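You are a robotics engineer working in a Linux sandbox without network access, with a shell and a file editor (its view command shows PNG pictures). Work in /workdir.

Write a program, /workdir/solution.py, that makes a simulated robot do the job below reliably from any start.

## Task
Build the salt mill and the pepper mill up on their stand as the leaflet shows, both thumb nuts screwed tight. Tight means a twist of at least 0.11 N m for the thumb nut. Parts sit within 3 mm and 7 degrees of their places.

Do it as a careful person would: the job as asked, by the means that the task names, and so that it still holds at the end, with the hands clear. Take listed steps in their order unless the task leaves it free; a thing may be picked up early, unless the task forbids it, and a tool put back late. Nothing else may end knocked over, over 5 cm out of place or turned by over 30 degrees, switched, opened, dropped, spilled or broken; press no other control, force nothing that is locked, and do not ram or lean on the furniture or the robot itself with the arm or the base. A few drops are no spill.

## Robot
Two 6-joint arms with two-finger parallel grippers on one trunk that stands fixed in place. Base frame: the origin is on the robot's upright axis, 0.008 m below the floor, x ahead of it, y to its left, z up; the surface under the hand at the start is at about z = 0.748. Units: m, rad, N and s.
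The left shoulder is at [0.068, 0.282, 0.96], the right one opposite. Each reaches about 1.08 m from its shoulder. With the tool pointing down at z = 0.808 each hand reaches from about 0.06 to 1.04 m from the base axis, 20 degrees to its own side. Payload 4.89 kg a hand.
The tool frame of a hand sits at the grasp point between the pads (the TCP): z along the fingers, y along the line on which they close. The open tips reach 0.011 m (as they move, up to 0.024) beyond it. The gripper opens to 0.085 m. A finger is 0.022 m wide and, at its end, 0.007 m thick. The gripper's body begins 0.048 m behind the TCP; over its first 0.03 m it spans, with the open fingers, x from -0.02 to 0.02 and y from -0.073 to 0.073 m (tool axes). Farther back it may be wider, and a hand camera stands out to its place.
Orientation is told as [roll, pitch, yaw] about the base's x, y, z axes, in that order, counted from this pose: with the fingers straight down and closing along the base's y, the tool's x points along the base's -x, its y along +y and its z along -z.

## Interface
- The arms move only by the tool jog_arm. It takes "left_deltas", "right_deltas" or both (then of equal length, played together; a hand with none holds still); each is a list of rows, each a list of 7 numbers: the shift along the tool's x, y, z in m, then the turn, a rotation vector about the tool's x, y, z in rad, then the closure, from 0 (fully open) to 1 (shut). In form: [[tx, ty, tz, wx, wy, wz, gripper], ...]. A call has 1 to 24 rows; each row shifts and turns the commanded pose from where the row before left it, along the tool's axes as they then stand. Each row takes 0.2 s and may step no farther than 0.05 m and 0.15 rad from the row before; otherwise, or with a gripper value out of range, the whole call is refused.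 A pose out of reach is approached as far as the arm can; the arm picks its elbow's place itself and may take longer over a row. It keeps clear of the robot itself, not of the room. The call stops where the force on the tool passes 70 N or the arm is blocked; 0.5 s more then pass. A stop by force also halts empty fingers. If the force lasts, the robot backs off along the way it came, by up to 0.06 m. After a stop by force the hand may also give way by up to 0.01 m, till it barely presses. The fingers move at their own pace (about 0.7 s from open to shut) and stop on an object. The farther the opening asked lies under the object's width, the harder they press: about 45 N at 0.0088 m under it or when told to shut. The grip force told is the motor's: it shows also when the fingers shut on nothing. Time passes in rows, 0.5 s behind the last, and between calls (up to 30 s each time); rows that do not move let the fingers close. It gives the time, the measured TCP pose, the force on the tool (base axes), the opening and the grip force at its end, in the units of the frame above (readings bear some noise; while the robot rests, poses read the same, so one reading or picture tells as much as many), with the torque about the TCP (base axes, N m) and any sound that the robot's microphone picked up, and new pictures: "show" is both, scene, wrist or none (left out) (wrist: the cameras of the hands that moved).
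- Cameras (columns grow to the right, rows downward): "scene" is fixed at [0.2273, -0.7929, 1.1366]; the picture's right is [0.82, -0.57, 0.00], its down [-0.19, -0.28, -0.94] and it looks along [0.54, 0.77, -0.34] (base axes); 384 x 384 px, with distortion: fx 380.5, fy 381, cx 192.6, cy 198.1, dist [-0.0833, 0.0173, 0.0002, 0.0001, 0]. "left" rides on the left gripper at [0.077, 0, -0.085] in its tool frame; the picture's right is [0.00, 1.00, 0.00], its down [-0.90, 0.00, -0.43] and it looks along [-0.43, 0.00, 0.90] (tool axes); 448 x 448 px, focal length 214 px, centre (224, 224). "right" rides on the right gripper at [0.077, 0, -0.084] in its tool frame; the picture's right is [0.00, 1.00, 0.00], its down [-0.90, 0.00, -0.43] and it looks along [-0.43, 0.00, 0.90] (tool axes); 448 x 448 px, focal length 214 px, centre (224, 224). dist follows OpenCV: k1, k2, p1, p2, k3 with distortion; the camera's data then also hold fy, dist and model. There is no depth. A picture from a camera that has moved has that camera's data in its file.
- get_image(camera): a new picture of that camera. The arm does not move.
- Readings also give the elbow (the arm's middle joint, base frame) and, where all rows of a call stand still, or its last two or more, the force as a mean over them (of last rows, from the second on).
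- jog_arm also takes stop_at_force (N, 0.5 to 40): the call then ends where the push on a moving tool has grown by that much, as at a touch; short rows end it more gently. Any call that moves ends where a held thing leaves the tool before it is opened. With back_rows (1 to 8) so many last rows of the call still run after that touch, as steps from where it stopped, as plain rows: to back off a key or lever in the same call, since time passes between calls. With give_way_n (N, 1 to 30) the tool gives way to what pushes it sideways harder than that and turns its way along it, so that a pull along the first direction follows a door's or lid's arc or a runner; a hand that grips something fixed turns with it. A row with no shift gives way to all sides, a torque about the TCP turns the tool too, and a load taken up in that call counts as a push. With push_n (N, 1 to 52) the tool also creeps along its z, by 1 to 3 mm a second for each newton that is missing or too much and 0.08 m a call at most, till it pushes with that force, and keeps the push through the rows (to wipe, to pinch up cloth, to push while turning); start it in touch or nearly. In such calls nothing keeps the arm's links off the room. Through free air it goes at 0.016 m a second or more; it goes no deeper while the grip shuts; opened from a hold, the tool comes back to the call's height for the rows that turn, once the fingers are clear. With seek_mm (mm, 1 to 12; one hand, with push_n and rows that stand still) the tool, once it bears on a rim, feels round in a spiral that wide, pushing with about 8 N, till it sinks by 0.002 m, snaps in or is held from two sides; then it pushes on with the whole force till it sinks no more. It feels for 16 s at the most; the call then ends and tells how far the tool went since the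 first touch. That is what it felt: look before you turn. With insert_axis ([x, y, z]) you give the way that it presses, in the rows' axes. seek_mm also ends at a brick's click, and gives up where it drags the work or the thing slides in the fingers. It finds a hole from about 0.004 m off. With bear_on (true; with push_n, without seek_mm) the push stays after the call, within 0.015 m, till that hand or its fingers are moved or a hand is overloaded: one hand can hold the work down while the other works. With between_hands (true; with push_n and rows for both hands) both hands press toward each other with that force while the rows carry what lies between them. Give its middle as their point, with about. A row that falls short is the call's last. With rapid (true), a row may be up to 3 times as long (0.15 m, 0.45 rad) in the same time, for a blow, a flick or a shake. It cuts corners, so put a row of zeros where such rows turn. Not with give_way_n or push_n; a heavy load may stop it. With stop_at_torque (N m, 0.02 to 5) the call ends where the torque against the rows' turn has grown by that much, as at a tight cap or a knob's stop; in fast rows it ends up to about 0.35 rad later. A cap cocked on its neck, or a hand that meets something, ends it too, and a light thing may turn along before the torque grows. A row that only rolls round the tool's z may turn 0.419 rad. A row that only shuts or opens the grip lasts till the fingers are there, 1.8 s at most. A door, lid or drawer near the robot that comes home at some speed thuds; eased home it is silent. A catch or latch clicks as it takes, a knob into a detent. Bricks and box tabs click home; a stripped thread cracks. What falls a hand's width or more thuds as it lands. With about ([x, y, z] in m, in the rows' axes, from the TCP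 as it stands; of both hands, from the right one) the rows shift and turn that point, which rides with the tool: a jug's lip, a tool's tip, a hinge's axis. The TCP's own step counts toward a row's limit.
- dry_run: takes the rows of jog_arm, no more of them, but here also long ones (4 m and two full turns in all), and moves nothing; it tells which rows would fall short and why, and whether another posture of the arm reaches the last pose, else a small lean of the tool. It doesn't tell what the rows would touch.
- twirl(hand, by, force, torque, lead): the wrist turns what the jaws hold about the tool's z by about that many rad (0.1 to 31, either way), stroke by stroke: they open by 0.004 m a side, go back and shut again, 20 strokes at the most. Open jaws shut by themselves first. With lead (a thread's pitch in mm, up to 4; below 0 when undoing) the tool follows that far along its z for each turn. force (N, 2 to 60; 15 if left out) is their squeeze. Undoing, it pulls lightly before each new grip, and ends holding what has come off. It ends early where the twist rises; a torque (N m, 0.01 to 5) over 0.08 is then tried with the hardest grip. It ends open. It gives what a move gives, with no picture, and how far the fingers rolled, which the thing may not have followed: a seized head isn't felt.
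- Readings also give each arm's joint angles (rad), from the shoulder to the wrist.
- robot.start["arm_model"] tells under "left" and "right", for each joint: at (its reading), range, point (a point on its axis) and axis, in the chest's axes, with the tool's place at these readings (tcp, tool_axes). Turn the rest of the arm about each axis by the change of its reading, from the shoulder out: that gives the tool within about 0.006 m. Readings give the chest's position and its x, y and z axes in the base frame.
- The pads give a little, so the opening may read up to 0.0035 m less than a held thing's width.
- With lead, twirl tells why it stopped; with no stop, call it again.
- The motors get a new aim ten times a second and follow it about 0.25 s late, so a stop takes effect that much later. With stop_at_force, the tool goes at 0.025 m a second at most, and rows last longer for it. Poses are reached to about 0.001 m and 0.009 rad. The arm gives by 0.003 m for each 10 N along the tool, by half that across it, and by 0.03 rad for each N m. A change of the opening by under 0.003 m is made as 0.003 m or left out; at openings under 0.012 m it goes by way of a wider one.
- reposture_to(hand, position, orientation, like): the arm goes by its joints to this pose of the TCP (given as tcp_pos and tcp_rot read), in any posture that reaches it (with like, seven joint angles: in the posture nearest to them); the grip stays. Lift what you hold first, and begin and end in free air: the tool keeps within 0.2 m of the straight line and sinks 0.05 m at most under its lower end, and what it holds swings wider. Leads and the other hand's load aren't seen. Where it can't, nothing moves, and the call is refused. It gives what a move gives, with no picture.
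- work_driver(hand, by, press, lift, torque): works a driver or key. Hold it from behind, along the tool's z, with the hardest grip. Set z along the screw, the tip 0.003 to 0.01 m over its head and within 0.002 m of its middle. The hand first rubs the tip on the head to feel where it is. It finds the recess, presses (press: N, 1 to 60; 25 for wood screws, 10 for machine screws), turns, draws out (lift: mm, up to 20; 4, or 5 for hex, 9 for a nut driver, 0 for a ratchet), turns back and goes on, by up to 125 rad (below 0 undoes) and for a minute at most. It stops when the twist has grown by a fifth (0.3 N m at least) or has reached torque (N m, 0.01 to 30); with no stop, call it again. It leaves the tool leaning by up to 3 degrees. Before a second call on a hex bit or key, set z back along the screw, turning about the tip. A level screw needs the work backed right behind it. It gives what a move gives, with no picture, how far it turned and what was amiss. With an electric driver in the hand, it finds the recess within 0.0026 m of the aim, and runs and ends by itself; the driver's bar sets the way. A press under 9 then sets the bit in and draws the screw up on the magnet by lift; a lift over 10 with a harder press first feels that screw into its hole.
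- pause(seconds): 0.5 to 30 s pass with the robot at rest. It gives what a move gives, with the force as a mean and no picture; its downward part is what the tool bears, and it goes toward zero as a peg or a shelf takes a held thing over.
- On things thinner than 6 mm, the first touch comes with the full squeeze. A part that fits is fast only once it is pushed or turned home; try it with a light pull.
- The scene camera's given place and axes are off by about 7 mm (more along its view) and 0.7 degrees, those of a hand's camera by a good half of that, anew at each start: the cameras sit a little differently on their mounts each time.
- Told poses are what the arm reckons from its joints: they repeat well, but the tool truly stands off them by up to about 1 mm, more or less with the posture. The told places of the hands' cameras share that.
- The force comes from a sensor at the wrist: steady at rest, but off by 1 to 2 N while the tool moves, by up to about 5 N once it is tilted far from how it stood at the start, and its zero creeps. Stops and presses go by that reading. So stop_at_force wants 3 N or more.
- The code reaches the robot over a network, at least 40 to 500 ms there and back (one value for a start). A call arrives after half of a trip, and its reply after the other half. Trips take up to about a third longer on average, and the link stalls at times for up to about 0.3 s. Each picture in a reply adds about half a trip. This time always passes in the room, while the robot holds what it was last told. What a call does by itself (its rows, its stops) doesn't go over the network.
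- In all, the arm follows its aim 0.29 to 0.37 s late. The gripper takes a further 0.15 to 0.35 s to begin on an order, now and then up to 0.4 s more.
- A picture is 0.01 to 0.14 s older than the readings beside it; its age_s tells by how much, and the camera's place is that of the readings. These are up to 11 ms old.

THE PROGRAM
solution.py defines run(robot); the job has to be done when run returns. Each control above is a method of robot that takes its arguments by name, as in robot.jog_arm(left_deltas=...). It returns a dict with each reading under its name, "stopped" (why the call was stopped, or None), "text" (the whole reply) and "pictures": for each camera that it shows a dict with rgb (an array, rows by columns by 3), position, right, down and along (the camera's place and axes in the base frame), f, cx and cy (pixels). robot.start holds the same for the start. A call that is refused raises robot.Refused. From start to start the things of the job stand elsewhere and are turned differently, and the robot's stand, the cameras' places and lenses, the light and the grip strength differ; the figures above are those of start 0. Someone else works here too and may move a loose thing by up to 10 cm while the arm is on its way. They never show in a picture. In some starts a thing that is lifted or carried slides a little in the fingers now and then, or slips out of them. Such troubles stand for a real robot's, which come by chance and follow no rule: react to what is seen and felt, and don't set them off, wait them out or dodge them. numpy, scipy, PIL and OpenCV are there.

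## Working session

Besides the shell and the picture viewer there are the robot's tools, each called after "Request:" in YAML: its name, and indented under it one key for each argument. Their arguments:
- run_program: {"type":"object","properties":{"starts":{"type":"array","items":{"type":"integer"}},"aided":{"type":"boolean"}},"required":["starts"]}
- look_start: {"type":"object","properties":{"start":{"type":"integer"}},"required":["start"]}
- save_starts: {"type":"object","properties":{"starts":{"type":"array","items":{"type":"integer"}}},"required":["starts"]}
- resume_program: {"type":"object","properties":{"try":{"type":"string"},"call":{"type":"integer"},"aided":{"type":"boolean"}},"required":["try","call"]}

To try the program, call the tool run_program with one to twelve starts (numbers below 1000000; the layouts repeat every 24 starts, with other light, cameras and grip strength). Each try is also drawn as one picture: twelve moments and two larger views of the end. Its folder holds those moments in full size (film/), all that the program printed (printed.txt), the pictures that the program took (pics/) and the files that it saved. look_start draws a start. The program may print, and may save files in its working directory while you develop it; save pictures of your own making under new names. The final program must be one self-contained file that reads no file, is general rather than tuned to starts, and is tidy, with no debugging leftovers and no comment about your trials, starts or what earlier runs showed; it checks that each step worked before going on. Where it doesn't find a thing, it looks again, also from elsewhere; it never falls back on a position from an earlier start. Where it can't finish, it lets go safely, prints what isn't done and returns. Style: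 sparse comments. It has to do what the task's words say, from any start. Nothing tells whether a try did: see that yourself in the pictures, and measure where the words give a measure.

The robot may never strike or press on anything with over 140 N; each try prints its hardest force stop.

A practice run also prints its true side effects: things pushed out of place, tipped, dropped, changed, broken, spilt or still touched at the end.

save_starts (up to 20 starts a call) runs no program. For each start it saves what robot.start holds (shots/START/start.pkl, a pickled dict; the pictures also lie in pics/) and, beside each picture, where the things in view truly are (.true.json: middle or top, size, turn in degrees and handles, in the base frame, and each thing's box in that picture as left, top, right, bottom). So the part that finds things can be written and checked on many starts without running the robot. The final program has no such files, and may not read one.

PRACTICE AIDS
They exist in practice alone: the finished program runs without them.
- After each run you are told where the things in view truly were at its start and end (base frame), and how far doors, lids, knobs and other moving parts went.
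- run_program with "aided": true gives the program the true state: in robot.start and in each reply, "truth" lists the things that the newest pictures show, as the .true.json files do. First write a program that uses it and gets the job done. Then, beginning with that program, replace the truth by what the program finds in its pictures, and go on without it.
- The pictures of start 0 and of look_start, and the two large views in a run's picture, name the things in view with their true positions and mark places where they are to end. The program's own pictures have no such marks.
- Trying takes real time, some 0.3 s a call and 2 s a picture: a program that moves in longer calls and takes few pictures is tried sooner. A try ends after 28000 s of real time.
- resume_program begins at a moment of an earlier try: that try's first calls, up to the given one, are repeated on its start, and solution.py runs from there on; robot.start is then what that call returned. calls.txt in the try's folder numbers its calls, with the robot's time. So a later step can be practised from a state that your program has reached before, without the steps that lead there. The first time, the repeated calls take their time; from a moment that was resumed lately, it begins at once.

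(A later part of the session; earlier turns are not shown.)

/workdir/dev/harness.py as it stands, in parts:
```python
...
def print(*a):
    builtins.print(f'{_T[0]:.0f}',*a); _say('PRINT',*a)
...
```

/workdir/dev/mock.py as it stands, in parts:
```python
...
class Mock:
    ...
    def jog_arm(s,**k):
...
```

```bash
cd /workdir && cat src/g_plan.py && cat dev/resume.py dev/mkres.py
```

```text
# ---------------------------------------------------------------- grasps

# Width, stretches of the side to hold, lowest point for the fingers when fitting (all mm), and leans for fitting.
Hold = namedtuple('Hold', 'width stretches floor leans')
HOLDS = dict(shaft=Hold(5.8, [(100, 131), (35, 55)], 95, (0, .2, .4)), ring=Hold(35.6, [(5, 18.5)], 5.8, (.62,)),
             spring=Hold(11, [(2, 20)], 2, (.45, .55, .62)), bush=Hold(16.2, [(.5, 10.5)], -6, (.4, .5, .62)),
             body=Hold(45.8, [(74, 84), (2, 12)], 60, (0, .2, .4)), guide=Hold(35.3, [(6, 14)], 6.3, (0, .2, .4)),
             head=Hold(47.3, [(5, 21)], 2, (0, .2, .4)), nut=Hold(21.7, [(3, 13.5)], 2.5, (0,)))
REVERSIBLE = ('spring', 'bush')
# Half width (x) and face (z) of the palm and of the wrist behind it.
PALM_STEPS = ((.019, -.044), (.061, -.078))
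HEADROOM = .034
TILT_LIMIT = 1.02
LEANS = np.array([0, .2, .35, .5, .6, .7, .8, .95, 1.2, 1.4, 1.7, 2, 2.2, 2.4, 2.55, 2.8, 3.1])
STROKE_LEANS, STROKE_OFFSETS = (0, .4, -.4, .75, -.75, 1, -1), (0, .005, -.005, .009, -.009)
SETTLES_FROM = dict(shaft=0, ring=.3, spring=0, bush=.5, body=0, guide=.3, head=.2, nut=.25)


class Grasp:
    """A hand's pose on a part; lean is the angle between the fingers and the part's downward axis."""

    def __init__(self, arm, part, tcp, tool, lean, spread, merit):
        self.arm, self.tcp, self.tool, self.lean, self.spread, self.merit = arm, tcp, tool, lean, spread, merit
        self.width = HOLDS[part.kind].width * MM * part.scale
        self.held = part.moved(-tcp @ tool, tool.T)


def hold_places(part, stretch, lean, floor):
    """Places of the finger tips (along the part, across it) and how well the pads hold there."""
    low, high = np.array(stretch) * MM * part.scale
    up, aside = np.mgrid[low - .014:high:.0012, -.009:.0091:.003 if part.upright else .001].reshape(2, -1)
    side = np.linspace(low, high, 21) - up[:, None]
    x = aside[:, None] * np.cos(lean) - side * np.sin(lean)
    z = aside[:, None] * np.sin(lean) + side * np.cos(lean)
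    depth = np.minimum(.011 - abs(x), np.minimum(z + .0005, .036 - z))
    contact = np.clip(depth / .003, 0, 1).mean(1) * (high - low)
    keep = (contact > .002) & (depth.max(1) > .0025) & (up - .011 * abs(np.sin(lean)) >= floor)
    return up[keep], aside[keep], np.log(contact[keep] / .01) + 50 * depth.max(1)[keep] - 25 * abs(aside[keep])


def grasps(room, arms, part, leans, floor=-1., centred=False, under=()):
    """The best clear grasps on the part for each arm and lean, best first."""
    width, found, ignore = HOLDS[part.kind].width * MM * part.scale, [], [part, *under]
    frames = part.axes.T @ turn(UP * YAWS[:, None])
    for lean in leans:
        tools = frames @ aimed(0, lean)
        usable = np.flatnonzero((tools[:, 2, 2] < -np.cos(TILT_LIMIT)) & (abs(tools[:, 2, 1]) < .2))
        up, aside, hold = np.hstack([hold_places(part, stretch, lean, floor) for stretch in HOLDS[part.kind].stretches])
        i, k = (a.ravel() for a in np.meshgrid(usable, np.flatnonzero((abs(aside) < 1e-6) | (not centred))))
        if not len(i):
            continue
        tools = tools[i]
        tcps = (part.foot + up[k, None] * part.axis + aside[k, None] * frames[i, :, 0]
                - tip_reach(width) * tools[..., 2])
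        for spread in (width + .016, width + .008):
            tips = carried(finger_points(width, spread), tcps, tools)
            fingers = np.minimum(room.distance(tips, ignore), room.distance(tips, ignore, False) - .002).min(1)
            merit = (hold[k] + np.log(np.clip(fingers, 1e-4, .003) / .003) / 2 + 30 * (spread - width)
                     + 2 * (-tools[:, 2, 2] - 1) - abs(tools[:, 2, 1]))
            for failed in room.failed_grasps:
                merit -= 1.5 * (norm(tcps - failed.tcp) < .03) * ((tools * failed.tool).sum((1, 2)) > 2.75)
            for arm in arms:
                clear = np.flatnonzero((fingers > .0004) & arm.reaches(tcps, tools) & arm.reaches(tcps + UP * .07, tools))
                if not len(clear):
                    continue
                gap = arm.body_gap(room.distance, tcps[clear], tools[clear], spread)
                total = (merit[clear] + 20 * np.minimum(gap, .015)
                         - .05 * abs(arm.rolls(tcps[clear], tools[clear]) - arm.roll)
                         - .6 * norm(level(arm.tcp - part.middle)))
                total[gap < .002] = -np.inf
                order = np.argsort(-total)
                others = np.unique(np.round(aside[k[clear[order]]] / .004), return_index=True)[1]
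                for j in order[np.union1d(np.arange(len(order))[:3], others)]:
                    if gap[j] >= .002:
                        found.append(Grasp(arm, part, tcps[clear[j]], tools[clear[j]], lean, spread, total[j]))
    return sorted(found, key=lambda grasp: -grasp.merit)


def setting(room, arm, held, width, middle, tools, rise, ignore=()):
    """The best of these ways to turn the hand for setting what it holds down at middle, or None."""
    tcps = middle - tools @ held.middle
    gap = np.minimum(arm.body_gap(lambda points: room.distance(points, ignore), tcps, tools, width + .012),
                     room.distance(carried(finger_points(width, width + .012), tcps, tools), ignore, False).min(1))
    usable = (gap > .002) & arm.reaches(tcps, tools) & arm.reaches(tcps + UP * rise, tools)
    merit = np.where(usable, 40 * np.minimum(gap, .025) - .1 * abs(arm.rolls(tcps, tools) - arm.roll), -np.inf)
    return (tcps[merit.argmax()], tools[merit.argmax()]) if usable.any() else None


def mill_setting(room, arm, held, width, mill, yaws=YAWS):
    home = room.home(held.kind, mill)
    tools = turn(UP * yaws[:, None]) @ swing(TOOL_DOWN @ held.axis, UP) @ TOOL_DOWN
    return setting(room, arm, held, width, home.middle, tools, entry_height(room, home, mill) + HEADROOM, room.mills[mill])


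def clears_palm(room, held, mill):
    """Whether the shaft's tip stays clear of the hand when the held part is home."""
    tip = held.foot + held.axis * entry_height(room, room.home(held.kind, mill), mill)
    return held.kind == 'shaft' or not any(abs(tip[0]) < half and tip[2] < face for half, face in PALM_STEPS)


def entry_height(room, home, mill):
    """How far above its home a part meets the peg or the shaft."""
    top = PEG_TOP - SEAT if home.kind == 'shaft' else SHAPES['shaft'].height
    return room.stand.seat(mill)[2] + top * room.scale - home.foot[2]


def free_spots(room, arms, ignore=()):
    """Roomy places on the table that both hands reach, best first."""
    spots = room.tiles(room.stand.top, .45, .02)
    spots = spots[(spots[:, 2] == room.table) & ((spots - room.wall) @ room.front < WORK_DEPTH - .1)]
    slabs = np.min([slab.distance(spots) for slab in room.boards + [room.stand]], 0)
    space = np.minimum(room.distance(spots + UP * .01, ignore, False), slabs + .01)
    far = np.max([norm(level(spots - arm.shoulder)) for arm in arms], 0)
    merit = np.minimum(space, .1) - np.maximum(far - .8, 0) - .3 * np.maximum(.53 - spots[:, 0], 0) - .05 * far
    chosen = []
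    for i in np.argsort(-merit):
        if space[i] > .045 and len(chosen) < 20 and (norm(spots[chosen] - spots[i]) > .05).all():
            chosen.append(i)
    return spots[chosen]


def stroke_starts(part, way):
    """Poses and openings in which the fingers can push the part along this way, or draw it by its ends."""
    hull, side = part.hull(), np.cross(UP, way)
    modes = [(facing, side, 0) for facing in (way, -way, side, -side)]
    if abs(part.axis[2]) < .35 and part.height < .05:
        side = across(part.axis)[0]
        modes += [(facing, side, np.ptp(hull @ np.cross(side, UP)) + .008) for facing in (side, -side)]
    for (facing, side, spread), lean, aside in product(modes, STROKE_LEANS, STROKE_OFFSETS):
        tool = aimed(np.arctan2(facing[1], facing[0]), lean)
        tips = finger_points(0, 0) @ tool.T
        tips = tips[tips[:, 2] < tips[:, 2].min() + np.ptp(hull[:, 2])]
        tcp = level(part.spot - tips.mean(0)) + aside * side + UP * (hull[:, 2].min() - tips[:, 2].min() + .0015)
        cost = .01 * abs(lean) + abs(aside)
        if spread:
            yield tcp, tool, spread, cost
        elif tool[:, 2] @ way > -.01:
            behind = (hull @ way).min() - ((tcp + tips) @ way).max() - .003
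            rolling = abs(part.axis @ side)
            yield tcp + way * behind, tool, 0, cost + .005 + .02 * rolling


def best_stroke(room, arms, part):
    """How to slide a hemmed-in part into the open: the arm, its first pose, its opening and its shift; or None."""
    hull, slabs, best = part.hull(), room.boards + [room.stand, room.leaflet], (-.04, None)
    kerbs = [slab for slab in slabs if slab.top[2] > hull[:, 2].min() + .005]
    others, lengths = partial(room.distance, ignore=[part]), np.arange(0, .145, .01)
    for way in heading(YAWS + min(slabs, key=lambda slab: slab.distance(part.middle)).yaw):
        path = lengths[:, None] * way
        swept = hull + path[:, None]
        space = np.min([others(swept, ground=False)] + [kerb.distance(swept) for kerb in kerbs], (0, 2))
        gain = np.minimum(space, .045) - space[0] - .12 * lengths
        gain[(np.minimum.accumulate(space) < min(space[0], 0) - MM) | (gain < .002)] = -1
        for (tcp, tool, spread, cost), arm in product(stroke_starts(part, way), arms):
            if gain.max() - cost > best[0]:
                tcps, tools = tcp + path, np.repeat(tool[None], len(path), 0)
                clear = (arm.reaches(tcps, tools) & (arm.body_gap(others, tcps, tools, spread) > .002)
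                         & (others(carried(finger_points(0, spread), tcps, tools)).min(1) > .0004))
                merit = np.where(np.minimum.accumulate(clear), gain - cost, -1)
                if merit.max() > best[0]:
                    best = merit.max(), (arm, tcp, tool, spread, path[merit.argmax()])
    return best[1]


def can_raise(room, arm, middle, axes, height):
    """Whether the hand has room to stand up a part that lies along each of these axes."""
    yaws = turn(UP * np.arctan2(axes[:, 1], axes[:, 0])[:, None])
    tcps, able = middle + level(axes) * (height / 2 + .03) + UP * .02, False
    for tools in (yaws @ aimed(np.pi, .6), yaws @ aimed(0, -.95)):
        able |= arm.reaches(tcps, tools) & (arm.body_gap(lambda p: room.distance(p, (), False), tcps, tools, .06) > .01)
    return able & (axes @ room.front > .2)


def table_setting(room, arm, held, width, spots, choosy=True):
    """How to set the held part on the table, upright if that can be, else lying or upside down: pose and merit."""
    lean = np.arctan2(-held.axis[0], -held.axis[2])
    slack = SETTLES_FROM[held.kind]
    steepest, highest = (TILT_LIMIT, .0005 + .008 * slack) if choosy else (TILT_LIMIT + .1, .01)
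    tilts = [(share * min(slack, abs(lean)), -share * slack) for share in ((0, .5, 1) if slack else (0,))]
    tilts += [(np.pi / 2, -5)] * int(abs(lean) > 1.1) + [(np.pi, -12)] * int(abs(lean) > 2.3)
    for tilt, merit in tilts:
        slant = lean - np.sign(lean) * tilt
        tools = turn(UP * YAWS[:, None]) @ aimed(0, slant)
        rest = held.shape.rest_height(tools[0] @ held.axis) * held.scale
        fall = max(0, .0015 - rest - ((finger_points(width, width) - held.middle) @ tools[0, 2]).min())
        if abs(slant) > steepest or fall > highest:
            continue
        for spot in spots:
            good = tools
            if choosy and tilt == np.pi / 2:
                good = tools[can_raise(room, arm, spot + UP * rest, tools @ held.axis, held.height)]
            pose = setting(room, arm, held, width, spot + UP * (rest + fall), good, .05) if len(good) else None
            if pose:
                return pose, merit - 150 * fall - .8 * slant ** 2
    return None, -np.inf



def mkp(t):
    p=Part(*t[:4]); p.rating,p.tint,p.square=t[4:7]; return p
def mkroom(d):
    r=Room.__new__(Room); r.stand=Stand(*d['stand']); r.scale=r.stand.scale; r.table=d['table']; r.leaflet=Leaflet(*d['leaflet']); r.wall,r.front=d['wall'],d['front']; r.leftward=np.cross(r.front,UP)
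    r.boards=[Slab(*b) for b in d['boards']]; r.pins=[Slab(*b) for b in d['pins']]; r.loose=[mkp(p) for p in d['loose']]; r.mills={m:[mkp(p) for p in d['mills'][m]] for m in MILLS}; r.in_hand=[]; r.mistaken=[]; r.failed_grasps=[]; return r

_S=pickle.loads(b'\x80\x04\x95\t\x13\x00\x00\x00\x00\x00\x00(\x8c\x03fit\x94\x8c\x04bush\x94\x8c\x06pepper\x94K\xeb}\x94(\x8c\x05stand\x94\x8c\x16numpy._core.multiarray\x94\x8c\x0c_reconstruct\x94\x93\x94\x8c\x05numpy\x94\x8c\x07ndarray\x94\x93\x94K\x00\x85\x94C\x01b\x94\x87\x94R\x94(K\x01K\x03\x85\x94h\x08\x8c\x05dtype\x94\x93\x94\x8c\x02f8\x94\x89\x88\x87\x94R\x94(K\x03\x8c\x01<\x94NNNJ\xff\xff\xff\xffJ\xff\xff\xff\xffK\x00t\x94b\x89C\x18b\x0c\x18\x1fd\xe6\xe5?\x8b\xcc\x17An\xa6\xb3?\n/(\x1d\xa70\xe8?\x94t\x94bh\x05\x8c\x06scalar\x94\x93\x94h\x11\x8c\x02f8\x94\x89\x88\x87\x94R\x94(K\x03h\x15NNNJ\xff\xff\xff\xffJ\xff\xff\xff\xffK\x00t\x94bC\x088\xb1Z\xad"\x01\x13@\x94\x86\x94R\x94h\x1ah\x1dC\x08*\xda\x8f\xe7\x88\x93\xf0?\x94\x86\x94R\x94\x87\x94\x8c\x05table\x94h\x1ah\x1dC\x08\x9d\xc3\x9d\xc76\x85\xe7?\x94\x86\x94R\x94\x8c\x07leaflet\x94h\x07h\nK\x00\x85\x94h\x0c\x87\x94R\x94(K\x01K\x03\x85\x94h\x14\x89C\x18\xe7\xf8\xf0D\xd7\xad\xeb?\xdf\\\xbc\xe9\xa3\n\xbb?\x9d\xc3\x9d\xc76\x85\xe7?\x94t\x94bh\x1ah\x1dC\x08 =wx3K\xf9\xbf\x94\x86\x94R\x94\x86\x94\x8c\x04wall\x94h\x07h\nK\x00\x85\x94h\x0c\x87\x94R\x94(K\x01K\x03\x85\x94h\x14\x89C\x18\xce\x0b;\x98\x143\xf1?\x03\xf2\x9d\xe3\xba\xc7\xe9?\x9d\xc3\x9d\xc76\x85\xe7?\x94t\x94b\x8c\x05front\x94h\x07h\nK\x00\x85\x94h\x0c\x87\x94R\x94(K\x01K\x03\x85\x94h\x14\x89C\x18\x00\x00\x00\x00\x00\x00\xf0\xbf\x00\x00\x00\x00\x00\x00\xc8\xbc\x00\x00\x00\x00\x00\x00\x00\x80\x94t\x94b\x8c\x06boards\x94]\x94((h\x07h\nK\x00\x85\x94h\x0c\x87\x94R\x94(K\x01K\x03\x85\x94h\x14\x89C\x18\xad\xbfMf\x1d\xcf\xe5?\xfdD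 \x11(\xac\xc6\xbf\x96\x19\x8eq\xf7\xe5\xe7?\x94t\x94bh\x1ah\x1dC\x08\xed\x13\xbb\xb4&;\xf9?\x94\x86\x94R\x94h\x07h\nK\x00\x85\x94h\x0c\x87\x94R\x94(K\x01K\x02\x85\x94h\x14\x89C\x10\xd5x\xe9&1\x08\xbc?\xc9v\xbe\x9f\x1a/\xbd?\x94t\x94bh$t\x94(h\x07h\nK\x00\x85\x94h\x0c\x87\x94R\x94(K\x01K\x03\x85\x94h\x14\x89C\x18\x10\xf6BRg\xb8\xe5?\x8eN\xf4\xc9\xf6\x0f\xd6?\x96\x19\x8eq\xf7\xe5\xe7?\x94t\x94bh\x1ah\x1dC\x08\x1av\xcb\xe7\'O\xf9?\x94\x86\x94R\x94h\x07h\nK\x00\x85\x94h\x0c\x87\x94R\x94(K\x01K\x02\x85\x94h\x14\x89C\x10\xd5x\xe9&1\x08\xbc?\xc9v\xbe\x9f\x1a/\xbd?\x94t\x94bh$t\x94e\x8c\x04pins\x94]\x94((h\x07h\nK\x00\x85\x94h\x0c\x87\x94R\x94(K\x01K\x03\x85\x94h\x14\x89C\x18\xd82\xd5^?W\xe8?\xd3fy8\x1a\x1e\xce\xbf\xdf\x1a(\x14\xe37\xe8?\x94t\x94bK\x00h\x07h\nK\x00\x85\x94h\x0c\x87\x94R\x94(K\x01K\x02\x85\x94h\x14\x89C\x10{\x14\xaeG\xe1zt?{\x14\xaeG\xe1zt?\x94t\x94bG?\xf0\x00\x00\x00\x00\x00\x00t\x94(h\x07h\nK\x00\x85\x94h\x0c\x87\x94R\x94(K\x01K\x03\x85\x94h\x14\x89C\x18]\xaa\x077\xceS\xe8?38\xb3\xf0\x8e]\xc5\xbf\xdf\x1a(\x14\xe37\xe8?\x94t\x94bK\x00h\x07h\nK\x00\x85\x94h\x0c\x87\x94R\x94(K\x01K\x02\x85\x94h\x14\x89C\x10{\x14\xaeG\xe1zt?{\x14\xaeG\xe1zt?\x94t\x94bG?\xf0\x00\x00\x00\x00\x00\x00t\x94(h\x07h\nK\x00\x85\x94h\x0c\x87\x94R\x94(K\x01K\x03\x85\x94h\x14\x89C\x18\xe2!:\x0f]P\xe8?&\x13\xdaQ\x07:\xb9\xbf\xdf\x1a(\x14\xe37\xe8?\x94t\x94bK\x00h\x07h\nK\x00\x85\x94h\x0c\x87\x94R\x94(K\x01K\x02\x85\x94h\x14\x89C\x10{\x14\xaeG\xe1zt?{\x14\xaeG\xe1zt?\x94t\x94bG?\xf0\x00\x00\x00\x00\x00\x00t\x94(h\x07h\nK\x00\x85\x94h\x0c\x87\x94R\x94(K\x01K\x03\x85\x94h\x14\x89C\x18\xc4\xc4q9\xd1F\xe8?\x7f\xb6\x8df\xc0#\xd1?8\xeb\xbb\x11\xe37\xe8?\x94t\x94bK\x00h\x07h\nK\x00\x85\x94h\x0c\x87\x94R\x94(K\x01K\x02\x85\x94h\x14\x89C\x10{\x14\xaeG\xe1zt?{\x14\xaeG\xe1zt?\x94t\x94bG?\xf0\x00\x00\x00\x00\x00\x00t\x94(h\x07h\nK\x00\x85\x94h\x0c\x87\x94R\x94(K\x01K\x03\x85\x94h\x14\x89C\x18\xc4$\x87\xbf\xa3@\xe8?\xeaxl\x03\xfa\x83\xd5?8\xeb\xbb\x11\xe37\xe8?\x94t\x94bK\x00h\x07h\nK\x00\x85\x94h\x0c\x87\x94R\x94(K\x01K\x02\x85\x94h\x14\x89C\x10{\x14\xaeG\xe1zt?{\x14\xaeG\xe1zt?\x94t\x94bG?\xf0\x00\x00\x00\x00\x00\x00t\x94(h\x07h\nK\x00\x85\x94h\x0c\x87\x94R\x94(K\x01K\x03\x85\x94h\x14\x89C\x18\xc4\x84\x9cEv:\xe8?U;K\xa03\xe4\xd9?8\xeb\xbb\x11\xe37\xe8?\x94t\x94bK\x00h\x07h\nK\x00\x85\x94h\x0c\x87\x94R\x94(K\x01K\x02\x85\x94h\x14\x89C\x10{\x14\xaeG\xe1zt?{\x14\xaeG\xe1zt?\x94t\x94bG?\xf0\x00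\x00\x00\x00\x00\x00t\x94e\x8c\x05loose\x94]\x94((\x8c\x04body\x94h\x07h\nK\x00\x85\x94h\x0c\x87\x94R\x94(K\x01K\x03\x85\x94h\x14\x89C\x18M\xba3\x13\xbcc\xe9?\xa6$\xcc\x82\x15K\x8f?\xc3\'\\\xb1\xab\xe9\xe8?\x94t\x94bh\x07h\nK\x00\x85\x94h\x0c\x87\x94R\x94(K\x01K\x03\x85\x94h\x14\x89C\x18[@\xa1\x0b0\x81\x16\xbe\x8a\xaf\x8e2\xc4 \xed\xbd\x00\x00\x00\x00\x00\x00\xf0?\x94t\x94bh$h\x1ah\x1dC\x08h\x87\xb3)*\xf9\xf0?\x94\x86\x94R\x94h\x07h\nK\x00\x85\x94h\x0c\x87\x94R\x94(K\x01K\x03\x85\x94h\x11\x8c\x02f4\x94\x89\x88\x87\x94R\x94(K\x03h\x15NNNJ\xff\xff\xff\xffJ\xff\xff\xff\xffK\x00t\x94b\x89C\x0c0\x1aO\xbf`\x9aQ?\x08K\xd9>\x94t\x94bNt\x94(\x8c\x05guide\x94h\x07h\nK\x00\x85\x94h\x0c\x87\x94R\x94(K\x01K\x03\x85\x94h\x14\x89C\x18a\xa2%\x82\t\xa5\xe0?\xd7\x89\x8fW\xf8\x05\xb1?\xee\xf6\x1c\x9b\x9f\xc0\xe7?\x94t\x94bh\x07h\nK\x00\x85\x94h\x0c\x87\x94R\x94(K\x01K\x03\x85\x94h\x14\x89C\x18\xdf#\xac\'\x96\x17\xd3\xbd\xeb\xde\xf7\x1c\xf7\x17\xda\xbd\x00\x00\x00\x00\x00\x00\xf0?\x94t\x94bh$h\x1ah\x1dC\x08\x97\xf0\xae\x97\xd5\xdb\xf1?\x94\x86\x94R\x94h\x07h\nK\x00\x85\x94h\x0c\x87\x94R\x94(K\x01K\x03\x85\x94h\xcd\x89C\x0c\xf8R\xee\xbe\x00\x8c\x96\xbc\x80\x9c\xad<\x94t\x94bNt\x94(\x8c\x04head\x94h\x07h\nK\x00\x85\x94h\x0c\x87\x94R\x94(K\x01K\x03\x85\x94h\x14\x89C\x18l\xac\x1fB\xe4B\xe6?5\xda\x01 D\t\xcf?\xbd\xe0\xd7\xca\x00r\xe8?\x94t\x94bh\x07h\nK\x00\x85\x94h\x0c\x87\x94R\x94(K\x01K\x03\x85\x94h\x14\x89C\x18\x03\x89\xcf\xd0\x9a\xf6\xf7\xbdU\x1c>\xc3\xccM\xbd=\x00\x00\x00\x00\x00\x00\xf0?\x94t\x94bh$h\x1ah\x1dC\x08\xc1\r\xf6\xd3*\x08\xf1?\x94\x86\x94R\x94h\x07h\nK\x00\x85\x94h\x0c\x87\x94R\x94(K\x01K\x03\x85\x94h\xcd\x89C\x0c\x18\xc3\xbb\xbe\xdcF\x01?\x84?\xa6>\x94t\x94bNt\x94(h\xe9h\x07h\nK\x00\x85\x94h\x0c\x87\x94R\x94(K\x01K\x03\x85\x94h\x14\x89C\x18\xef>F\x82\x93\xc5\xe3?\xdc\x0cI\x830S\xca\xbf\xc5\x8c"\xdd\x00r\xe8?\x94t\x94bh\x07h\nK\x00\x85\x94h\x0c\x87\x94R\x94(K\x01K\x03\x85\x94h\x14\x89C\x18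,0\xa4\xd6\x9e\x08\xeb\xbd\x1a6^\x84"o\x98=\x00\x00\x00\x00\x00\x00\xf0?\x94t\x94bh$h\x1ah\x1dC\x08\xfd3\x08\x05\x1c\xf4\xf0?\x94\x86\x94R\x94h\x07h\nK\x00\x85\x94h\x0c\x87\x94R\x94(K\x01K\x03\x85\x94h\xcd\x89C\x0cX\xce_?\xe8n\xe5>\xa08+>\x94t\x94bNt\x94(h\xd2h\x07h\nK\x00\x85\x94h\x0c\x87\x94R\x94(K\x01K\x03\x85\x94h\x14\x89C\x18f\xb0\x89N\x8a\x1b\xe1?\x00G4\x1e\xb2t\xd9?\x01L\xf5\x92\x9f\xc0\xe7?\x94t\x94bh\x07h\nK\x00\x85\x94h\x0c\x87\x94R\x94(K\x01K\x03\x85\x94h\x14\x89C\x18X:\x7f\xff\x00\x04\xe9\xbd:=\xcb\xb3-\x0b\xef\xbd\x00\x00\x00\x00\x00\x00\xf0?\x94t\x94bh$h\x1ah\x1dC\x085b\xdb\xe7N\x86\xf1?\x94\x86\x94R\x94h\x07h\nK\x00\x85\x94h\x0c\x87\x94R\x94(K\x01K\x03\x85\x94h\xcd\x89C\x0c\x98\x04\xec\xbe\x00\x12\xda\xbb\x80\xf4\xd4<\x94t\x94bNt\x94(h\xb7h\x07h\nK\x00\x85\x94h\x0c\x87\x94R\x94(K\x01K\x03\x85\x94h\x14\x89C\x18\x1ccn\xad3\xa7\xeb?{O\xc9_mB\xd9?\xb6\xc3\xf6\x8b\xf6J\xe8?\x94t\x94bh\x07h\nK\x00\x85\x94h\x0c\x87\x94R\x94(K\x01K\x03\x85\x94h\x14\x89C\x18\x04\x06\xa0\xc0\xd2\xff\xef?-x=R\x08\xe8z?D\xdc\xfbQS\x8f\x12\xbe\x94t\x94bh$h\x1ah\x1dC\x08z\x8fHd\xe2:\xeb?\x94\x86\x94R\x94h\x07h\nK\x00\x85\x94h\x0c\x87\x94R\x94(K\x01K\x03\x85\x94h\xcd\x89C\x0c\xc0\xa1\xaf>\xc0\xd1\x08?\x90\x05A>\x94t\x94bNt\x94(\x8c\x03nut\x94h\x07h\nK\x00\x85\x94h\x0c\x87\x94R\x94(K\x01K\x03\x85\x94h\x14\x89C\x18\x86O\x99q\x10\xca\xea?%\xb1\xf0j\x17.\xdd?\xd1\xc2\xc4\xd2y\xcf\xe7?\x94t\x94bh\x07h\nK\x00\x85\x94h\x0c\x87\x94R\x94(K\x01K\x03\x85\x94h\x14\x89C\x18\xec\x95\xf2\xae\xccG\x92\xbd\xd6\xcc\xbc\xbbw~\xdb=\x00\x00\x00\x00\x00\x00\xf0?\x94t\x94bh$h\x1ah\x1dC\x08V\xc4^\xab\xd1\xf2\xef?\x94\x86\x94R\x94h\x07h\nK\x00\x85\x94h\x0c\x87\x94R\x94(K\x01K\x03\x85\x94h\xcd\x89C\x0c\xb0\xe4\xe0>@\xfe\xe5=\x80\xef\x97=\x94t\x94bNt\x94(jB\x01\x00\x00h\x07h\nK\x00\x85\x94h\x0c\x87\x94R\x94(K\x01K\x03\x85\x94h\x14\x89C\x18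,%\xe0}\xfdR\xea?\xe0g?-;\xc0\xb1\xbf\xf5nm\xcay\xcf\xe7?\x94t\x94bh\x07h\nK\x00\x85\x94h\x0c\x87\x94R\x94(K\x01K\x03\x85\x94h\x14\x89C\x18\xe1\x19\xcd\xe1RP\xd3\xbd2\x1b6\xbe\xedF\xe0\xbd\x00\x00\x00\x00\x00\x00\xf0?\x94t\x94bh$h\x1ah\x1dC\x08b\xcc\xf3\x0cv\x08\xef?\x94\x86\x94R\x94h\x07h\nK\x00\x85\x94h\x0c\x87\x94R\x94(K\x01K\x03\x85\x94h\xcd\x89C\x0c\xb8\xc1\x0c?\xe0P\xc7=`\xfa\xaa=\x94t\x94bNt\x94(h\x01h\x07h\nK\x00\x85\x94h\x0c\x87\x94R\x94(K\x01K\x03\x85\x94h\x14\x89C\x18>y\x91@\x83O\xe4?&\xcc\xd5\xb7`\xb3\xc8?\xfb\xb7\xdc#\xa8\xcb\xe7?\x94t\x94bh\x07h\nK\x00\x85\x94h\x0c\x87\x94R\x94(K\x01K\x03\x85\x94h\x14\x89C\x18\xb6=q/\xe4\xea\xef\xbf\x80\xd3EF\xa6]\xb2\xbfq\x93\x0c\xda\x17_\xd8=\x94t\x94bh$h\x1ah\x1dC\x085\x04\xda\xcf\x9e\xce\xe9?\x94\x86\x94R\x94h\x07h\nK\x00\x85\x94h\x0c\x87\x94R\x94(K\x01K\x03\x85\x94h\xcd\x89C\x0c\xa0\x13_\xbe\x14\xd4\xc9?\n\x8d\x8c?\x94t\x94bNt\x94e\x8c\x05mills\x94}\x94(\x8c\x04salt\x94]\x94((\x8c\x05shaft\x94h\x07h\nK\x00\x85\x94h\x0c\x87\x94R\x94(K\x01K\x03\x85\x94h\x14\x89C\x18I$\xa0R)\xd6\xe5?9N\xc2\xd8\x00_\xc0?\x84\xf4\x90\x11_R\xea?\x94t\x94bh\x07h\nK\x00\x85\x94h\x0c\x87\x94R\x94(K\x01K\x03\x85\x94h\x14\x89C\x18\x00\x00\x00\x00\x00\x00\x00\x00\x00\x00\x00\x00\x00\x00\x00\x00\x00\x00\x00\x00\x00\x00\xf0?\x94t\x94bh$G?\xf0\x00\x00\x00\x00\x00\x00h\x07h\nK\x00\x85\x94h\x0c\x87\x94R\x94(K\x01K\x03\x85\x94h\x14\x89C\x18\x00\x00\x00\x00\x00\x00\x00\x00\x00\x00\x00\x00\x00\x00\x00\x00\x00\x00\x00\x00\x00\x00\x00\x00\x94t\x94bNt\x94(\x8c\x04ring\x94h\x07h\nK\x00\x85\x94h\x0c\x87\x94R\x94(K\x01K\x03\x85\x94h\x14\x89C\x18I$\xa0R)\xd6\xe5?9N\xc2\xd8\x00_\xc0?\xa7F\xdf\xbf\x9bn\xe8?\x94t\x94bh\x07h\nK\x00\x85\x94h\x0c\x87\x94R\x94(K\x01K\x03\x85\x94h\x14\x89C\x18\x00\x00\x00\x00\x00\x00\x00\x00\x00\x00\x00\x00\x00\x00\x00\x00\x00\x00\x00\x00\x00\x00\xf0?\x94t\x94bh$G?\xf0\x00\x00\x00\x00\x00\x00h\x07h\nK\x00\x85\x94h\x0c\x87\x94R\x94(K\x01K\x03\x85\x94h\x14\x89C\x18\x00\x00\x00\x00\x00\x00\x00\x00\x00\x00\x00\x00\x00\x00\x00\x00\x00\x00\x00\x00\x00\x00\x00\x00\x94t\x94bNt\x94(\x8c\x06spring\x94h\x07h\nK\x00\x85\x94h\x0c\x87\x94R\x94(K\x01K\x03\x85\x94h\x14\x89C\x18I$\xa0R)\xd6\xe5?9N\xc2\xd8\x00_\xc0?X\x19Bx\xf4\x14\xe9?\x94t\x94bh\x07h\nK\x00\x85\x94h\x0c\x87\x94R\x94(K\x01K\x03\x85\x94h\x14\x89C\x18\x00\x00\x00\x00\x00\x00\x00\x00\x00\x00\x00\x00\x00\x00\x00\x00\x00\x00\x00\x00\x00\x00\xf0?\x94t\x94bh$G?\xf0\x00\x00\x00\x00\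x00\x00h\x07h\nK\x00\x85\x94h\x0c\x87\x94R\x94(K\x01K\x03\x85\x94h\x14\x89C\x18\x00\x00\x00\x00\x00\x00\x00\x00\x00\x00\x00\x00\x00\x00\x00\x00\x00\x00\x00\x00\x00\x00\x00\x00\x94t\x94bNt\x94(h\x01h\x07h\nK\x00\x85\x94h\x0c\x87\x94R\x94(K\x01K\x03\x85\x94h\x14\x89C\x18I$\xa0R)\xd6\xe5?9N\xc2\xd8\x00_\xc0?\xa6\x82\x91U\xa0\x9a\xe9?\x94t\x94bh\x07h\nK\x00\x85\x94h\x0c\x87\x94R\x94(K\x01K\x03\x85\x94h\x14\x89C\x18\x00\x00\x00\x00\x00\x00\x00\x00\x00\x00\x00\x00\x00\x00\x00\x00\x00\x00\x00\x00\x00\x00\xf0?\x94t\x94bh$G?\xf0\x00\x00\x00\x00\x00\x00h\x07h\nK\x00\x85\x94h\x0c\x87\x94R\x94(K\x01K\x03\x85\x94h\x14\x89C\x18\x00\x00\x00\x00\x00\x00\x00\x00\x00\x00\x00\x00\x00\x00\x00\x00\x00\x00\x00\x00\x00\x00\x00\x00\x94t\x94bNt\x94eh\x02]\x94((j\x89\x01\x00\x00h\x07h\nK\x00\x85\x94h\x0c\x87\x94R\x94(K\x01K\x03\x85\x94h\x14\x89C\x18{\xf4\x8f\xeb\x9e\xf6\xe5?\x90\xf2\xabBk;\x9a?\x84\xf4\x90\x11_R\xea?\x94t\x94bh\x07h\nK\x00\x85\x94h\x0c\x87\x94R\x94(K\x01K\x03\x85\x94h\x14\x89C\x18\x00\x00\x00\x00\x00\x00\x00\x00\x00\x00\x00\x00\x00\x00\x00\x00\x00\x00\x00\x00\x00\x00\xf0?\x94t\x94bh$G?\xf0\x00\x00\x00\x00\x00\x00h\x07h\nK\x00\x85\x94h\x0c\x87\x94R\x94(K\x01K\x03\x85\x94h\x14\x89C\x18\x00\x00\x00\x00\x00\x00\x00\x00\x00\x00\x00\x00\x00\x00\x00\x00\x00\x00\x00\x00\x00\x00\x00\x00\x94t\x94bNt\x94(j\x9d\x01\x00\x00h\x07h\nK\x00\x85\x94h\x0c\x87\x94R\x94(K\x01K\x03\x85\x94h\x14\x89C\x18{\xf4\x8f\xeb\x9e\xf6\xe5?\x90\xf2\xabBk;\x9a?\xa7F\xdf\xbf\x9bn\xe8?\x94t\x94bh\x07h\nK\x00\x85\x94h\x0c\x87\x94R\x94(K\x01K\x03\x85\x94h\x14\x89C\x18\x00\x00\x00\x00\x00\x00\x00\x00\x00\x00\x00\x00\x00\x00\x00\x00\x00\x00\x00\x00\x00\x00\xf0?\x94t\x94bh$G?\xf0\x00\x00\x00\x00\x00\x00h\x07h\nK\x00\x85\x94h\x0c\x87\x94R\x94(K\x01K\x03\x85\x94h\x14\x89C\x18\x00\x00\x00\x00\x00\x00\x00\x00\x00\x00\x00\x00\x00\x00\x00\x00\x00\x00\x00\x00\x00\x00\x00\x00\x94t\x94bNt\x94(j\xb1\x01\x00\x00h\x07h\nK\x00\x85\x94h\x0c\x87\x94R\x94(K\x01K\x03\x85\x94h\x14\x89C\x18{\xf4\x8f\xeb\x9e\xf6\xe5?\x90\xf2\xabBk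;\x9a?X\x19Bx\xf4\x14\xe9?\x94t\x94bh\x07h\nK\x00\x85\x94h\x0c\x87\x94R\x94(K\x01K\x03\x85\x94h\x14\x89C\x18\x00\x00\x00\x00\x00\x00\x00\x00\x00\x00\x00\x00\x00\x00\x00\x00\x00\x00\x00\x00\x00\x00\xf0?\x94t\x94bh$G?\xf0\x00\x00\x00\x00\x00\x00h\x07h\nK\x00\x85\x94h\x0c\x87\x94R\x94(K\x01K\x03\x85\x94h\x14\x89C\x18\x00\x00\x00\x00\x00\x00\x00\x00\x00\x00\x00\x00\x00\x00\x00\x00\x00\x00\x00\x00\x00\x00\x00\x00\x94t\x94bNt\x94euu]\x94(}\x94(\x8c\x05shift\x94h\x07h\nK\x00\x85\x94h\x0c\x87\x94R\x94(K\x01K\x03\x85\x94h\x14\x89C\x18\n\xbe\xac\xaf\x0cPW\xbf\x8f~M\xbb\x1d2X\xbf\xcb`9\xe5w\xa4s\xbf\x94t\x94b\x8c\x05twist\x94h\x07h\nK\x00\x85\x94h\x0c\x87\x94R\x94(K\x01K\x03\x85\x94h\x14\x89C\x18\x12\x0b\x05\x88\xa1\xd9q\xbf\xb4\xa1d(\x85\xcda\xbf\xe2]n\xc5\xb8\xa5a\xbf\x94t\x94b\x8c\x04grey\x94h\x07h\nK\x00\x85\x94h\x0c\x87\x94R\x94(K\x01K\x03\x85\x94h\xcd\x89C\x0cX3\x89@@\xbd\x7f=\x80\x08\x13\xbd\x94t\x94bu}\x94(j\x14\x02\x00\x00h\x07h\nK\x00\x85\x94h\x0c\x87\x94R\x94(K\x01K\x03\x85\x94h\x14\x89C\x18?\r\x1d\xa0\x0e\xde[?R\xda\xfc\xd2\xd2\'o\xbf\xc1\x1fh\xd8h\x86|?\x94t\x94bj\x1b\x02\x00\x00h\x07h\nK\x00\x85\x94h\x0c\x87\x94R\x94(K\x01K\x03\x85\x94h\x14\x89C\x189X&\x9e\x95Xs?\x14\xf8\xb9\x8a\xb1!t\xbfK\x1c1\x9bWqe?\x94t\x94bj"\x02\x00\x00h\x07h\nK\x00\x85\x94h\x0c\x87\x94R\x94(K\x01K\x03\x85\x94h\xcd\x89C\x0c\x05\xc3\x83@@\x93\xaf\xbd\x00<\xa5\xbc\x94t\x94bue]\x94(j\x89\x01\x00\x00j\x87\x01\x00\x00\x86\x94j\x89\x01\x00\x00h\x02\x86\x94j\x9d\x01\x00\x00j\x87\x01\x00\x00\x86\x94j\x9d\x01\x00\x00h\x02\x86\x94j\xb1\x01\x00\x00j\x87\x01\x00\x00\x86\x94j\xb1\x01\x00\x00h\x02\x86\x94h\x01j\x87\x01\x00\x00\x86\x94et\x94.')
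def _b(j):
    j.room=mkroom(_S[4]); j.done=_S[6]
    for a,m in zip(j.arms,_S[5]): a.mount.__dict__.update(m)
    j.active=max(j.arms,key=lambda a:norm(a.tcp-a.rest))
    for k,m in [(k,m) for k in ORDER for m in MILLS if (k,m) not in j.done][:1]:
        j.persist(k,m); j.done.append((k,m))
Job.build=_b
# mkres.py run start call steps : writes dev/resume.py that restores the job's state at a FIT record
exec(open('dev/rec.py').read())
run,s,call,steps=map(int,sys.argv[1:5])
r=[r for r in rec(run,s) if r[0]=='fit' and r[3]==call][0]
src=open('dev/rec.py').read()
open('dev/resume.py','w').write('\n'+src[src.index('def mkp'):src.index('def truths')]+f'''
_S=pickle.loads({pickle.dumps(r)!r})
def _b(j):
    j.room=mkroom(_S[4]); j.done=_S[6]
    for a,m in zip(j.arms,_S[5]): a.mount.__dict__.update(m)
    j.active=max(j.arms,key=lambda a:norm(a.tcp-a.rest))
    for k,m in [(k,m) for k in ORDER for m in MILLS if (k,m) not in j.done][:{steps}]:
        j.persist(k,m); j.done.append((k,m))
Job.build=_b
''')
```

```bash
cd /workdir && cp solution.py bak/solution028.py && cat > solution.py <<'EOF'
import numpy as np
def run(robot):
    s = robot.start
    for k in ('time','stopped','right_tcp_pos','right_tcp_rot','right_wrist_force','right_torque','right_width','right_gripper_force'):
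        print(k, s.get(k))
    c = 1 - s['right_width'] / .0852
    r = robot.get_image(camera='right')
    print([ (t['name'], t['centre'], t['tilt']) for t in r.get('truth', []) if 'ring' in t['name'].split()])
    r = robot.jog_arm(right_deltas=[[0,0,0,0,0,0,1]]*2, show='both')
    for k in ('time','stopped','right_tcp_pos','right_tcp_rot','right_wrist_force','right_torque','right_width','right_gripper_force'):
        print(k, r.get(k))
    print([ (t['name'], t['centre'], t['tilt']) for t in r.get('truth', []) if 'ring' in t['name'].split()])
EOF
```

```text
(no output)
```

Request:
resume_program:
  try: "028_start140"
  call: 250
  aided: true

```text
start 140: the program ran to its end; ended at 432 s after 2 calls; force stops 0; side effects: mill salt body is still touched; mill salt body does not stay where it was left; picture: runs/029_start140/film.png
truly, at the start (base frame, m): slate mill stand middle [0.636, -0.057, 0.761], turned -80.0 degrees; white burr shaft middle [0.699, 0.199, 0.833], turned -90.0 degrees; white burr ring middle [0.658, -0.286, 0.77], turned -92.0 degrees; coil spring middle [0.76, -0.079, 0.759], turned -109.0 degrees; red bush middle [0.507, -0.029, 0.753], turned 71.0 degrees; pale mill body middle [0.544, 0.185, 0.806], turned 70.0 degrees; black shaft guide middle [0.478, 0.311, 0.762], turned 142.0 degrees; pale mill head middle [0.484, -0.386, 0.766], turned -57.0 degrees; grey burr shaft middle [0.76, -0.293, 0.833], turned -86.0 degrees; grey burr ring middle [0.628, 0.229, 0.77], turned 97.0 degrees; coil spring middle [0.712, -0.233, 0.771], turned -164.0 degrees; red bush middle [0.627, -0.227, 0.766], turned -25.0 degrees; dark mill body middle [0.593, -0.367, 0.806], turned 178.0 degrees; black shaft guide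 middle [0.479, -0.301, 0.755], turned 167.0 degrees; dark mill head middle [0.46, 0.235, 0.771], turned 143.0 degrees; thumb nut middle [0.774, 0.328, 0.757], turned -162.0 degrees
truly, at the end (base frame, m): slate mill stand middle [0.636, -0.057, 0.761], turned -80.0 degrees; white burr shaft middle [0.627, -0.003, 0.84], turned -80.0 degrees; white burr ring middle [0.627, -0.003, 0.778], turned -62.0 degrees; coil spring middle [0.76, -0.079, 0.759], turned -109.0 degrees; red bush middle [0.507, -0.029, 0.753], turned 71.0 degrees; pale mill body middle [0.617, 0.163, 0.812], turned 52.0 degrees; black shaft guide middle [0.478, 0.311, 0.762], turned 142.0 degrees; pale mill head middle [0.484, -0.386, 0.766], turned -57.0 degrees; grey burr shaft middle [0.645, -0.11, 0.84], turned -80.0 degrees; grey burr ring middle [0.628, 0.229, 0.77], turned 110.0 degrees; coil spring middle [0.712, -0.233, 0.771], turned -164.0 degrees; red bush middle [0.627, -0.227, 0.766], turned -25.0 degrees; dark mill body middle [0.593, -0.367, 0.806], turned 178.0 degrees; black shaft guide middle [0.479, -0.301, 0.755], turned 167.0 degrees; dark mill head middle [0.46, 0.235, 0.771], turned 143.0 degrees; thumb nut middle [0.774, 0.328, 0.757], turned -162.0 degrees
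time 429.9
stopped None
right_tcp_pos [0.6344, 0.2243, 0.8365]
right_tcp_rot [0.044, -0.606, 2.33]
right_wrist_force [7.0, 7.8, 41.1]
right_torque [-2.52, 0.97, 0.42]
right_width 0.0559
right_gripper_force 4.2
[('white burr ring', [0.627, -0.003, 0.778], 0), ('grey burr ring', [0.628, 0.229, 0.77], 0)]
time 431.9
stopped None
right_tcp_pos [0.6347, 0.2275, 0.8382]
right_tcp_rot [0.004, -0.606, 2.351]
right_wrist_force [4.8, 12.5, 43.7]
right_torque [-1.74, 0.32, 0.16]
right_width 0.0
right_gripper_force 24.6
[('white burr ring', [0.627, -0.003, 0.778], 0), ('grey burr ring', [0.628, 0.229, 0.77], 0)]
```

```bash
cd /workdir && cp bak/solution028.py solution.py && cat src/e_world.py && cat dev/nudge_mc.py && ls runs/029_start140 runs/029_start140/pics | tail -20
```

```text
# ---------------------------------------------------------------- the table and what is on it

ORDER = ('shaft', 'ring', 'spring', 'bush', 'body', 'guide', 'head', 'nut')
MILLS = ('salt', 'pepper')
LEVELS = dict(shaft=0, ring=0, spring=18.6, bush=39.6, body=3.6, guide=81.6, head=87.6, nut=120.6)
WORK_WIDTH, WORK_DEPTH = .68, .76
SILL_WIDTH, SILL_HEIGHT, SILL_START = .06, .29, .62
SURE, LIKELY, POSSIBLE = .75, .5, .3


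class Room:
    def __init__(self, views, stand):
        self.stand, self.scale = stand, stand.scale
        self.table = stand.top[2] - STAND_TOP * self.scale
        plan = Plan(views, self.table, .004)
        grey, _ = plan.greyness()
        self.leaflet = spot_leaflet(plan, grey, stand)
        self.wall, self.front = spot_walls(plan, grey, self.leaflet.top)
        self.leftward = np.cross(self.front, UP)
        self.boards, self.pins, self.loose, self.in_hand = [], [], [], []
        self.mistaken, self.failed_grasps = [], []
        self.mills = {mill: [] for mill in MILLS}

    def home(self, kind, mill):
        rise = LEVELS[kind] * MM + SHAPES[kind].height / 2
        part = Part(kind, self.stand.seat(mill) + UP * rise * self.scale, UP, self.scale)
        part.rating = 1.
        return part

    def things(self):
        return self.loose + self.mills['salt'] + self.mills['pepper']

    def count(self, kind):
        return sum(thing.kind == kind for thing in self.things())

    def skyline(self, around, radius):
        return max(thing.hull()[:, 2].max() for thing in self.things() if norm(level(thing.middle - around)) < radius)

    def ground(self, places):
        points = np.c_[places, np.full(len(places), self.table)]
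        for slab in self.boards + [self.stand]:
            points[slab.distance(points) < 0, 2] = slab.top[2]
        return points

    def tiles(self, around, radius, step):
        """Points on the ground where a part could be."""
        offsets = lattice(radius, step, 2)
        points = self.ground(around[:2] + offsets[norm(offsets) < radius])
        depth = (points - self.wall) @ self.front
        return points[(self.leaflet.distance(points) > -step / 2) & (depth > .04) & (depth < WORK_DEPTH)
                      & (abs((points - self.stand.top) @ self.leftward) < WORK_WIDTH)]

    def distance(self, points, ignore=(), ground=True):
        """How far the points are from everything; exact up to 0.09 m."""
        flat = points.reshape(-1, 3)
        low, high = flat.min(0) - .17, flat.max(0) + .17
        back, side = (points - self.wall) @ self.front, (self.wall - points) @ self.leftward
        sill = np.maximum.reduce([side - SILL_WIDTH, points[..., 2] - self.table - SILL_HEIGHT, SILL_START - back])
        gap = np.minimum.reduce([back, side, sill]) - .02
        near = [p for p in self.things() if p not in ignore and (p.middle > low).all() and (p.middle < high).all()]
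        for thing in near + [self.leaflet] + ground * (self.boards + self.pins + [self.stand]):
            gap = np.minimum(gap, thing.distance(points))
        return np.minimum(gap, points[..., 2] - self.table) if ground else gap

    def props(self, part):
        """Whether there is anything that this part could lean on."""
        hull = part.middle + (part.hull() - part.middle) * 1.15
        return np.ptp(self.ground(hull[:, :2])[:, 2]) > 0 or any(
            thing.distance(hull).min() < 0 for thing in self.things() + self.pins + [self.leaflet]
            if thing.distance(part.middle) > 0)

    def doubt(self, part):
        """The stand's edges and lettering are easily taken for a small grey part."""
        if part.kind in ('bush', 'body', 'head'):
            return 0
        lettering = min(label.distance(part.middle) for label in self.stand.labels()) < .012
        return .15 * (self.stand.distance(part.middle - UP * .03) < .01) + .45 * (lettering and part.kind == 'spring')

    def uncharted(self):
        """The height up to which parts that are not located for sure may stand."""
        known = [part.kind for part in self.things() + self.in_hand if part.rating > LIKELY]
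        heights = [SHAPES[kind].height for kind in ORDER if known.count(kind) < 2]
        return self.table + (max(heights) + BOARD_TOP) * self.scale if heights else self.table

    def sunk(self, part, depth=.006):
        points = np.vstack([part.hull(), part.middle])
        return any(slab.distance(points).min() < -depth for slab in self.boards + [self.stand, self.leaflet])

    def taken(self, part):
        """Whether something known already fills this part's place."""
        core = part.middle + part.axis * part.height * np.array([[-.4], [0], [.4]])
        pegs = [norm(level(part.middle - self.stand.seat(mill))) < .012 for mill in MILLS]
        others = self.things() + [ghost for ghost in self.mistaken if ghost.kind == part.kind]
        return any(pegs + [thing.distance(core).min() < .3 * part.radius for thing in others])

    def candidates(self, kind, views, tiles, count):
        """The likeliest parts of a kind on these tiles, best first."""
        step, guesses, found = .004 if SHAPES[kind].radius > .015 else .04 / 15, [], []
        thorough = kind == 'shaft'  # any straight edge passes for a shaft at first sight
        for tile in tiles:
            near = best_views(views, tile, 4)
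            patch = self.ground(tile[:2] + lattice(.03, .003, 2)) + UP * .01
            if near and np.mean([norm(sample(v.grain(), v.project(patch))) > .5 for v in near]) > .03:
                scores, middles = resting_guesses(kind, near, tile, self, .02, step)
                scores[0] += .05
                for i in {scores.argmax(), 0} if thorough else {scores.argmax()}:
                    part = Part(kind, middles[i], SHAPES[kind].poses[i], self.scale)
                    if not (self.taken(part) or self.sunk(part, .006 + .007 * part.needs_prop)):
                        guesses.append((scores[i], part, near))
        guesses = sorted(guesses, key=lambda guess: -guess[0])[:count * (60 if thorough else 8)]
        rough = [(part.settle(near, (3,)).rate(near), near) for _, part, near in guesses]
        for part, near in sorted(rough, key=lambda pair: self.doubt(pair[0]) - pair[0].rating):
            if len(found) < count and all(other.distance(part.middle) > .003 for other in found):
                found.append(examine(kind, best_views(views, part.middle, 5) or near, part.spot, self, .012))
        return sorted(found, key=lambda part: -part.rating)


# Monte Carlo: parts dropped against walls / on the stand; can they be grasped, if need be after nudges?
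exec(open('dev/rec.py').read())
class Rb: start=pickle.load(open('shots/0/start.pkl','rb'))
seed=int(sys.argv[1]); rng=np.random.default_rng(seed); files=sorted(glob.glob('data/room*_*.pk')); t00=time.time()
while time.time()-t00<float(sys.argv[2]):
    f=files[rng.integers(len(files))]; room=mkroom(pickle.load(open(f,'rb'))); j=Job(Rb); j.room=room
    k=int(rng.integers(8)); kind=ORDER[k]
    for m in MILLS: room.mills[m]=[room.home(x,m) for x in ORDER[:k]]
    room.loose=[p for p in room.loose if ORDER.index(p.kind)>k]
    for p in room.loose: p.rating=1
    where=rng.choice(sys.argv[3:] or ['stand','stand','board','leaflet','top'])
    for _ in range(300):
        sh=SHAPES[kind]; t=sh.tilts[1] if rng.random()<.6 or kind=='shaft' else rng.choice(sh.tilts)
        slab={'stand':room.stand,'top':room.stand,'leaflet':room.leaflet,'board':room.boards[rng.integers(len(room.boards))]}[where]
        side=3 if where=='leaflet' else rng.integers(4); out=heading(slab.yaw+side*np.pi/2); along=np.cross(UP,out)
        a=slab.yaw+side*np.pi/2+np.pi/2*rng.choice([-1,1])+rng.normal()*.3 if where!='top' else rng.uniform(0,6.3)
        axis=heading(a)*np.sin(t)+UP*np.cos(t); p=Part(kind,np.zeros(3),axis,room.scale)
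        if where=='top': p.middle=slab.to_base([rng.uniform(-.09,.09),rng.uniform(-.05,.05),0])+UP*sh.rest_height(axis)*p.scale
        else:
            p.middle=slab.top+out*(slab.half[side%2]*slab.scale-(p.hull()@out).min()+rng.uniform(0,.006))+along*rng.uniform(-1,1)*slab.half[1-side%2]*slab.scale
            p.middle[2]=room.table+sh.rest_height(axis)*p.scale
        if all(q.distance(p.hull()).min()>0 and p.distance(q.hull()).min()>0 for q in room.things()) and not any(s.distance(p.hull()).min()<-.001 for s in room.boards+[room.stand]): break
    else: continue
    room.loose.append(p); j.pick=lambda *a:None; j.put_down=lambda a:None
    def ok(): return bool(p.upright and j.direct_grasp(p,'salt') or j.restand(p))
    res=[]; 
    for n in range(4):
        if ok(): res.append('OK'); break
        near=[o for o in room.loose if o is not p and o.distance(p.hull()).min()-o.height/2<.02]
        if near: room.loose.remove(near[0]); res.append('room'); continue
        t0=time.time(); s=best_stroke(room,j.arms,p)
        if s is None: res.append(f'NONE {f[9:-3]} st{(p.middle-room.stand.top)@turn(UP*room.stand.yaw)*1e3} {[round(float(s.distance(p.hull()).min())*1e3) for s in room.boards+[room.stand,room.leaflet]]}'); break
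        res.append(f'{"d" if s[3] else "n"}{norm(s[4])*1e3:.0f}/{np.arccos(-s[2][2,2].clip(-1,1)):.1f}/{time.time()-t0:.1f}s'); p.middle=p.middle+s[4]
        p.middle[2]=room.ground(p.middle[None,:2])[0,2]+p.shape.rest_height(p.axis)*p.scale
    print(kind,where,round(np.degrees(t)),*res,flush=True)
runs/029_start140:
calls.txt
film
film.png
pics
printed.txt
solution.py

runs/029_start140/pics:
286_right.json
286_right.png
287_right.json
287_right.png
287_scene.json
287_scene.png
```

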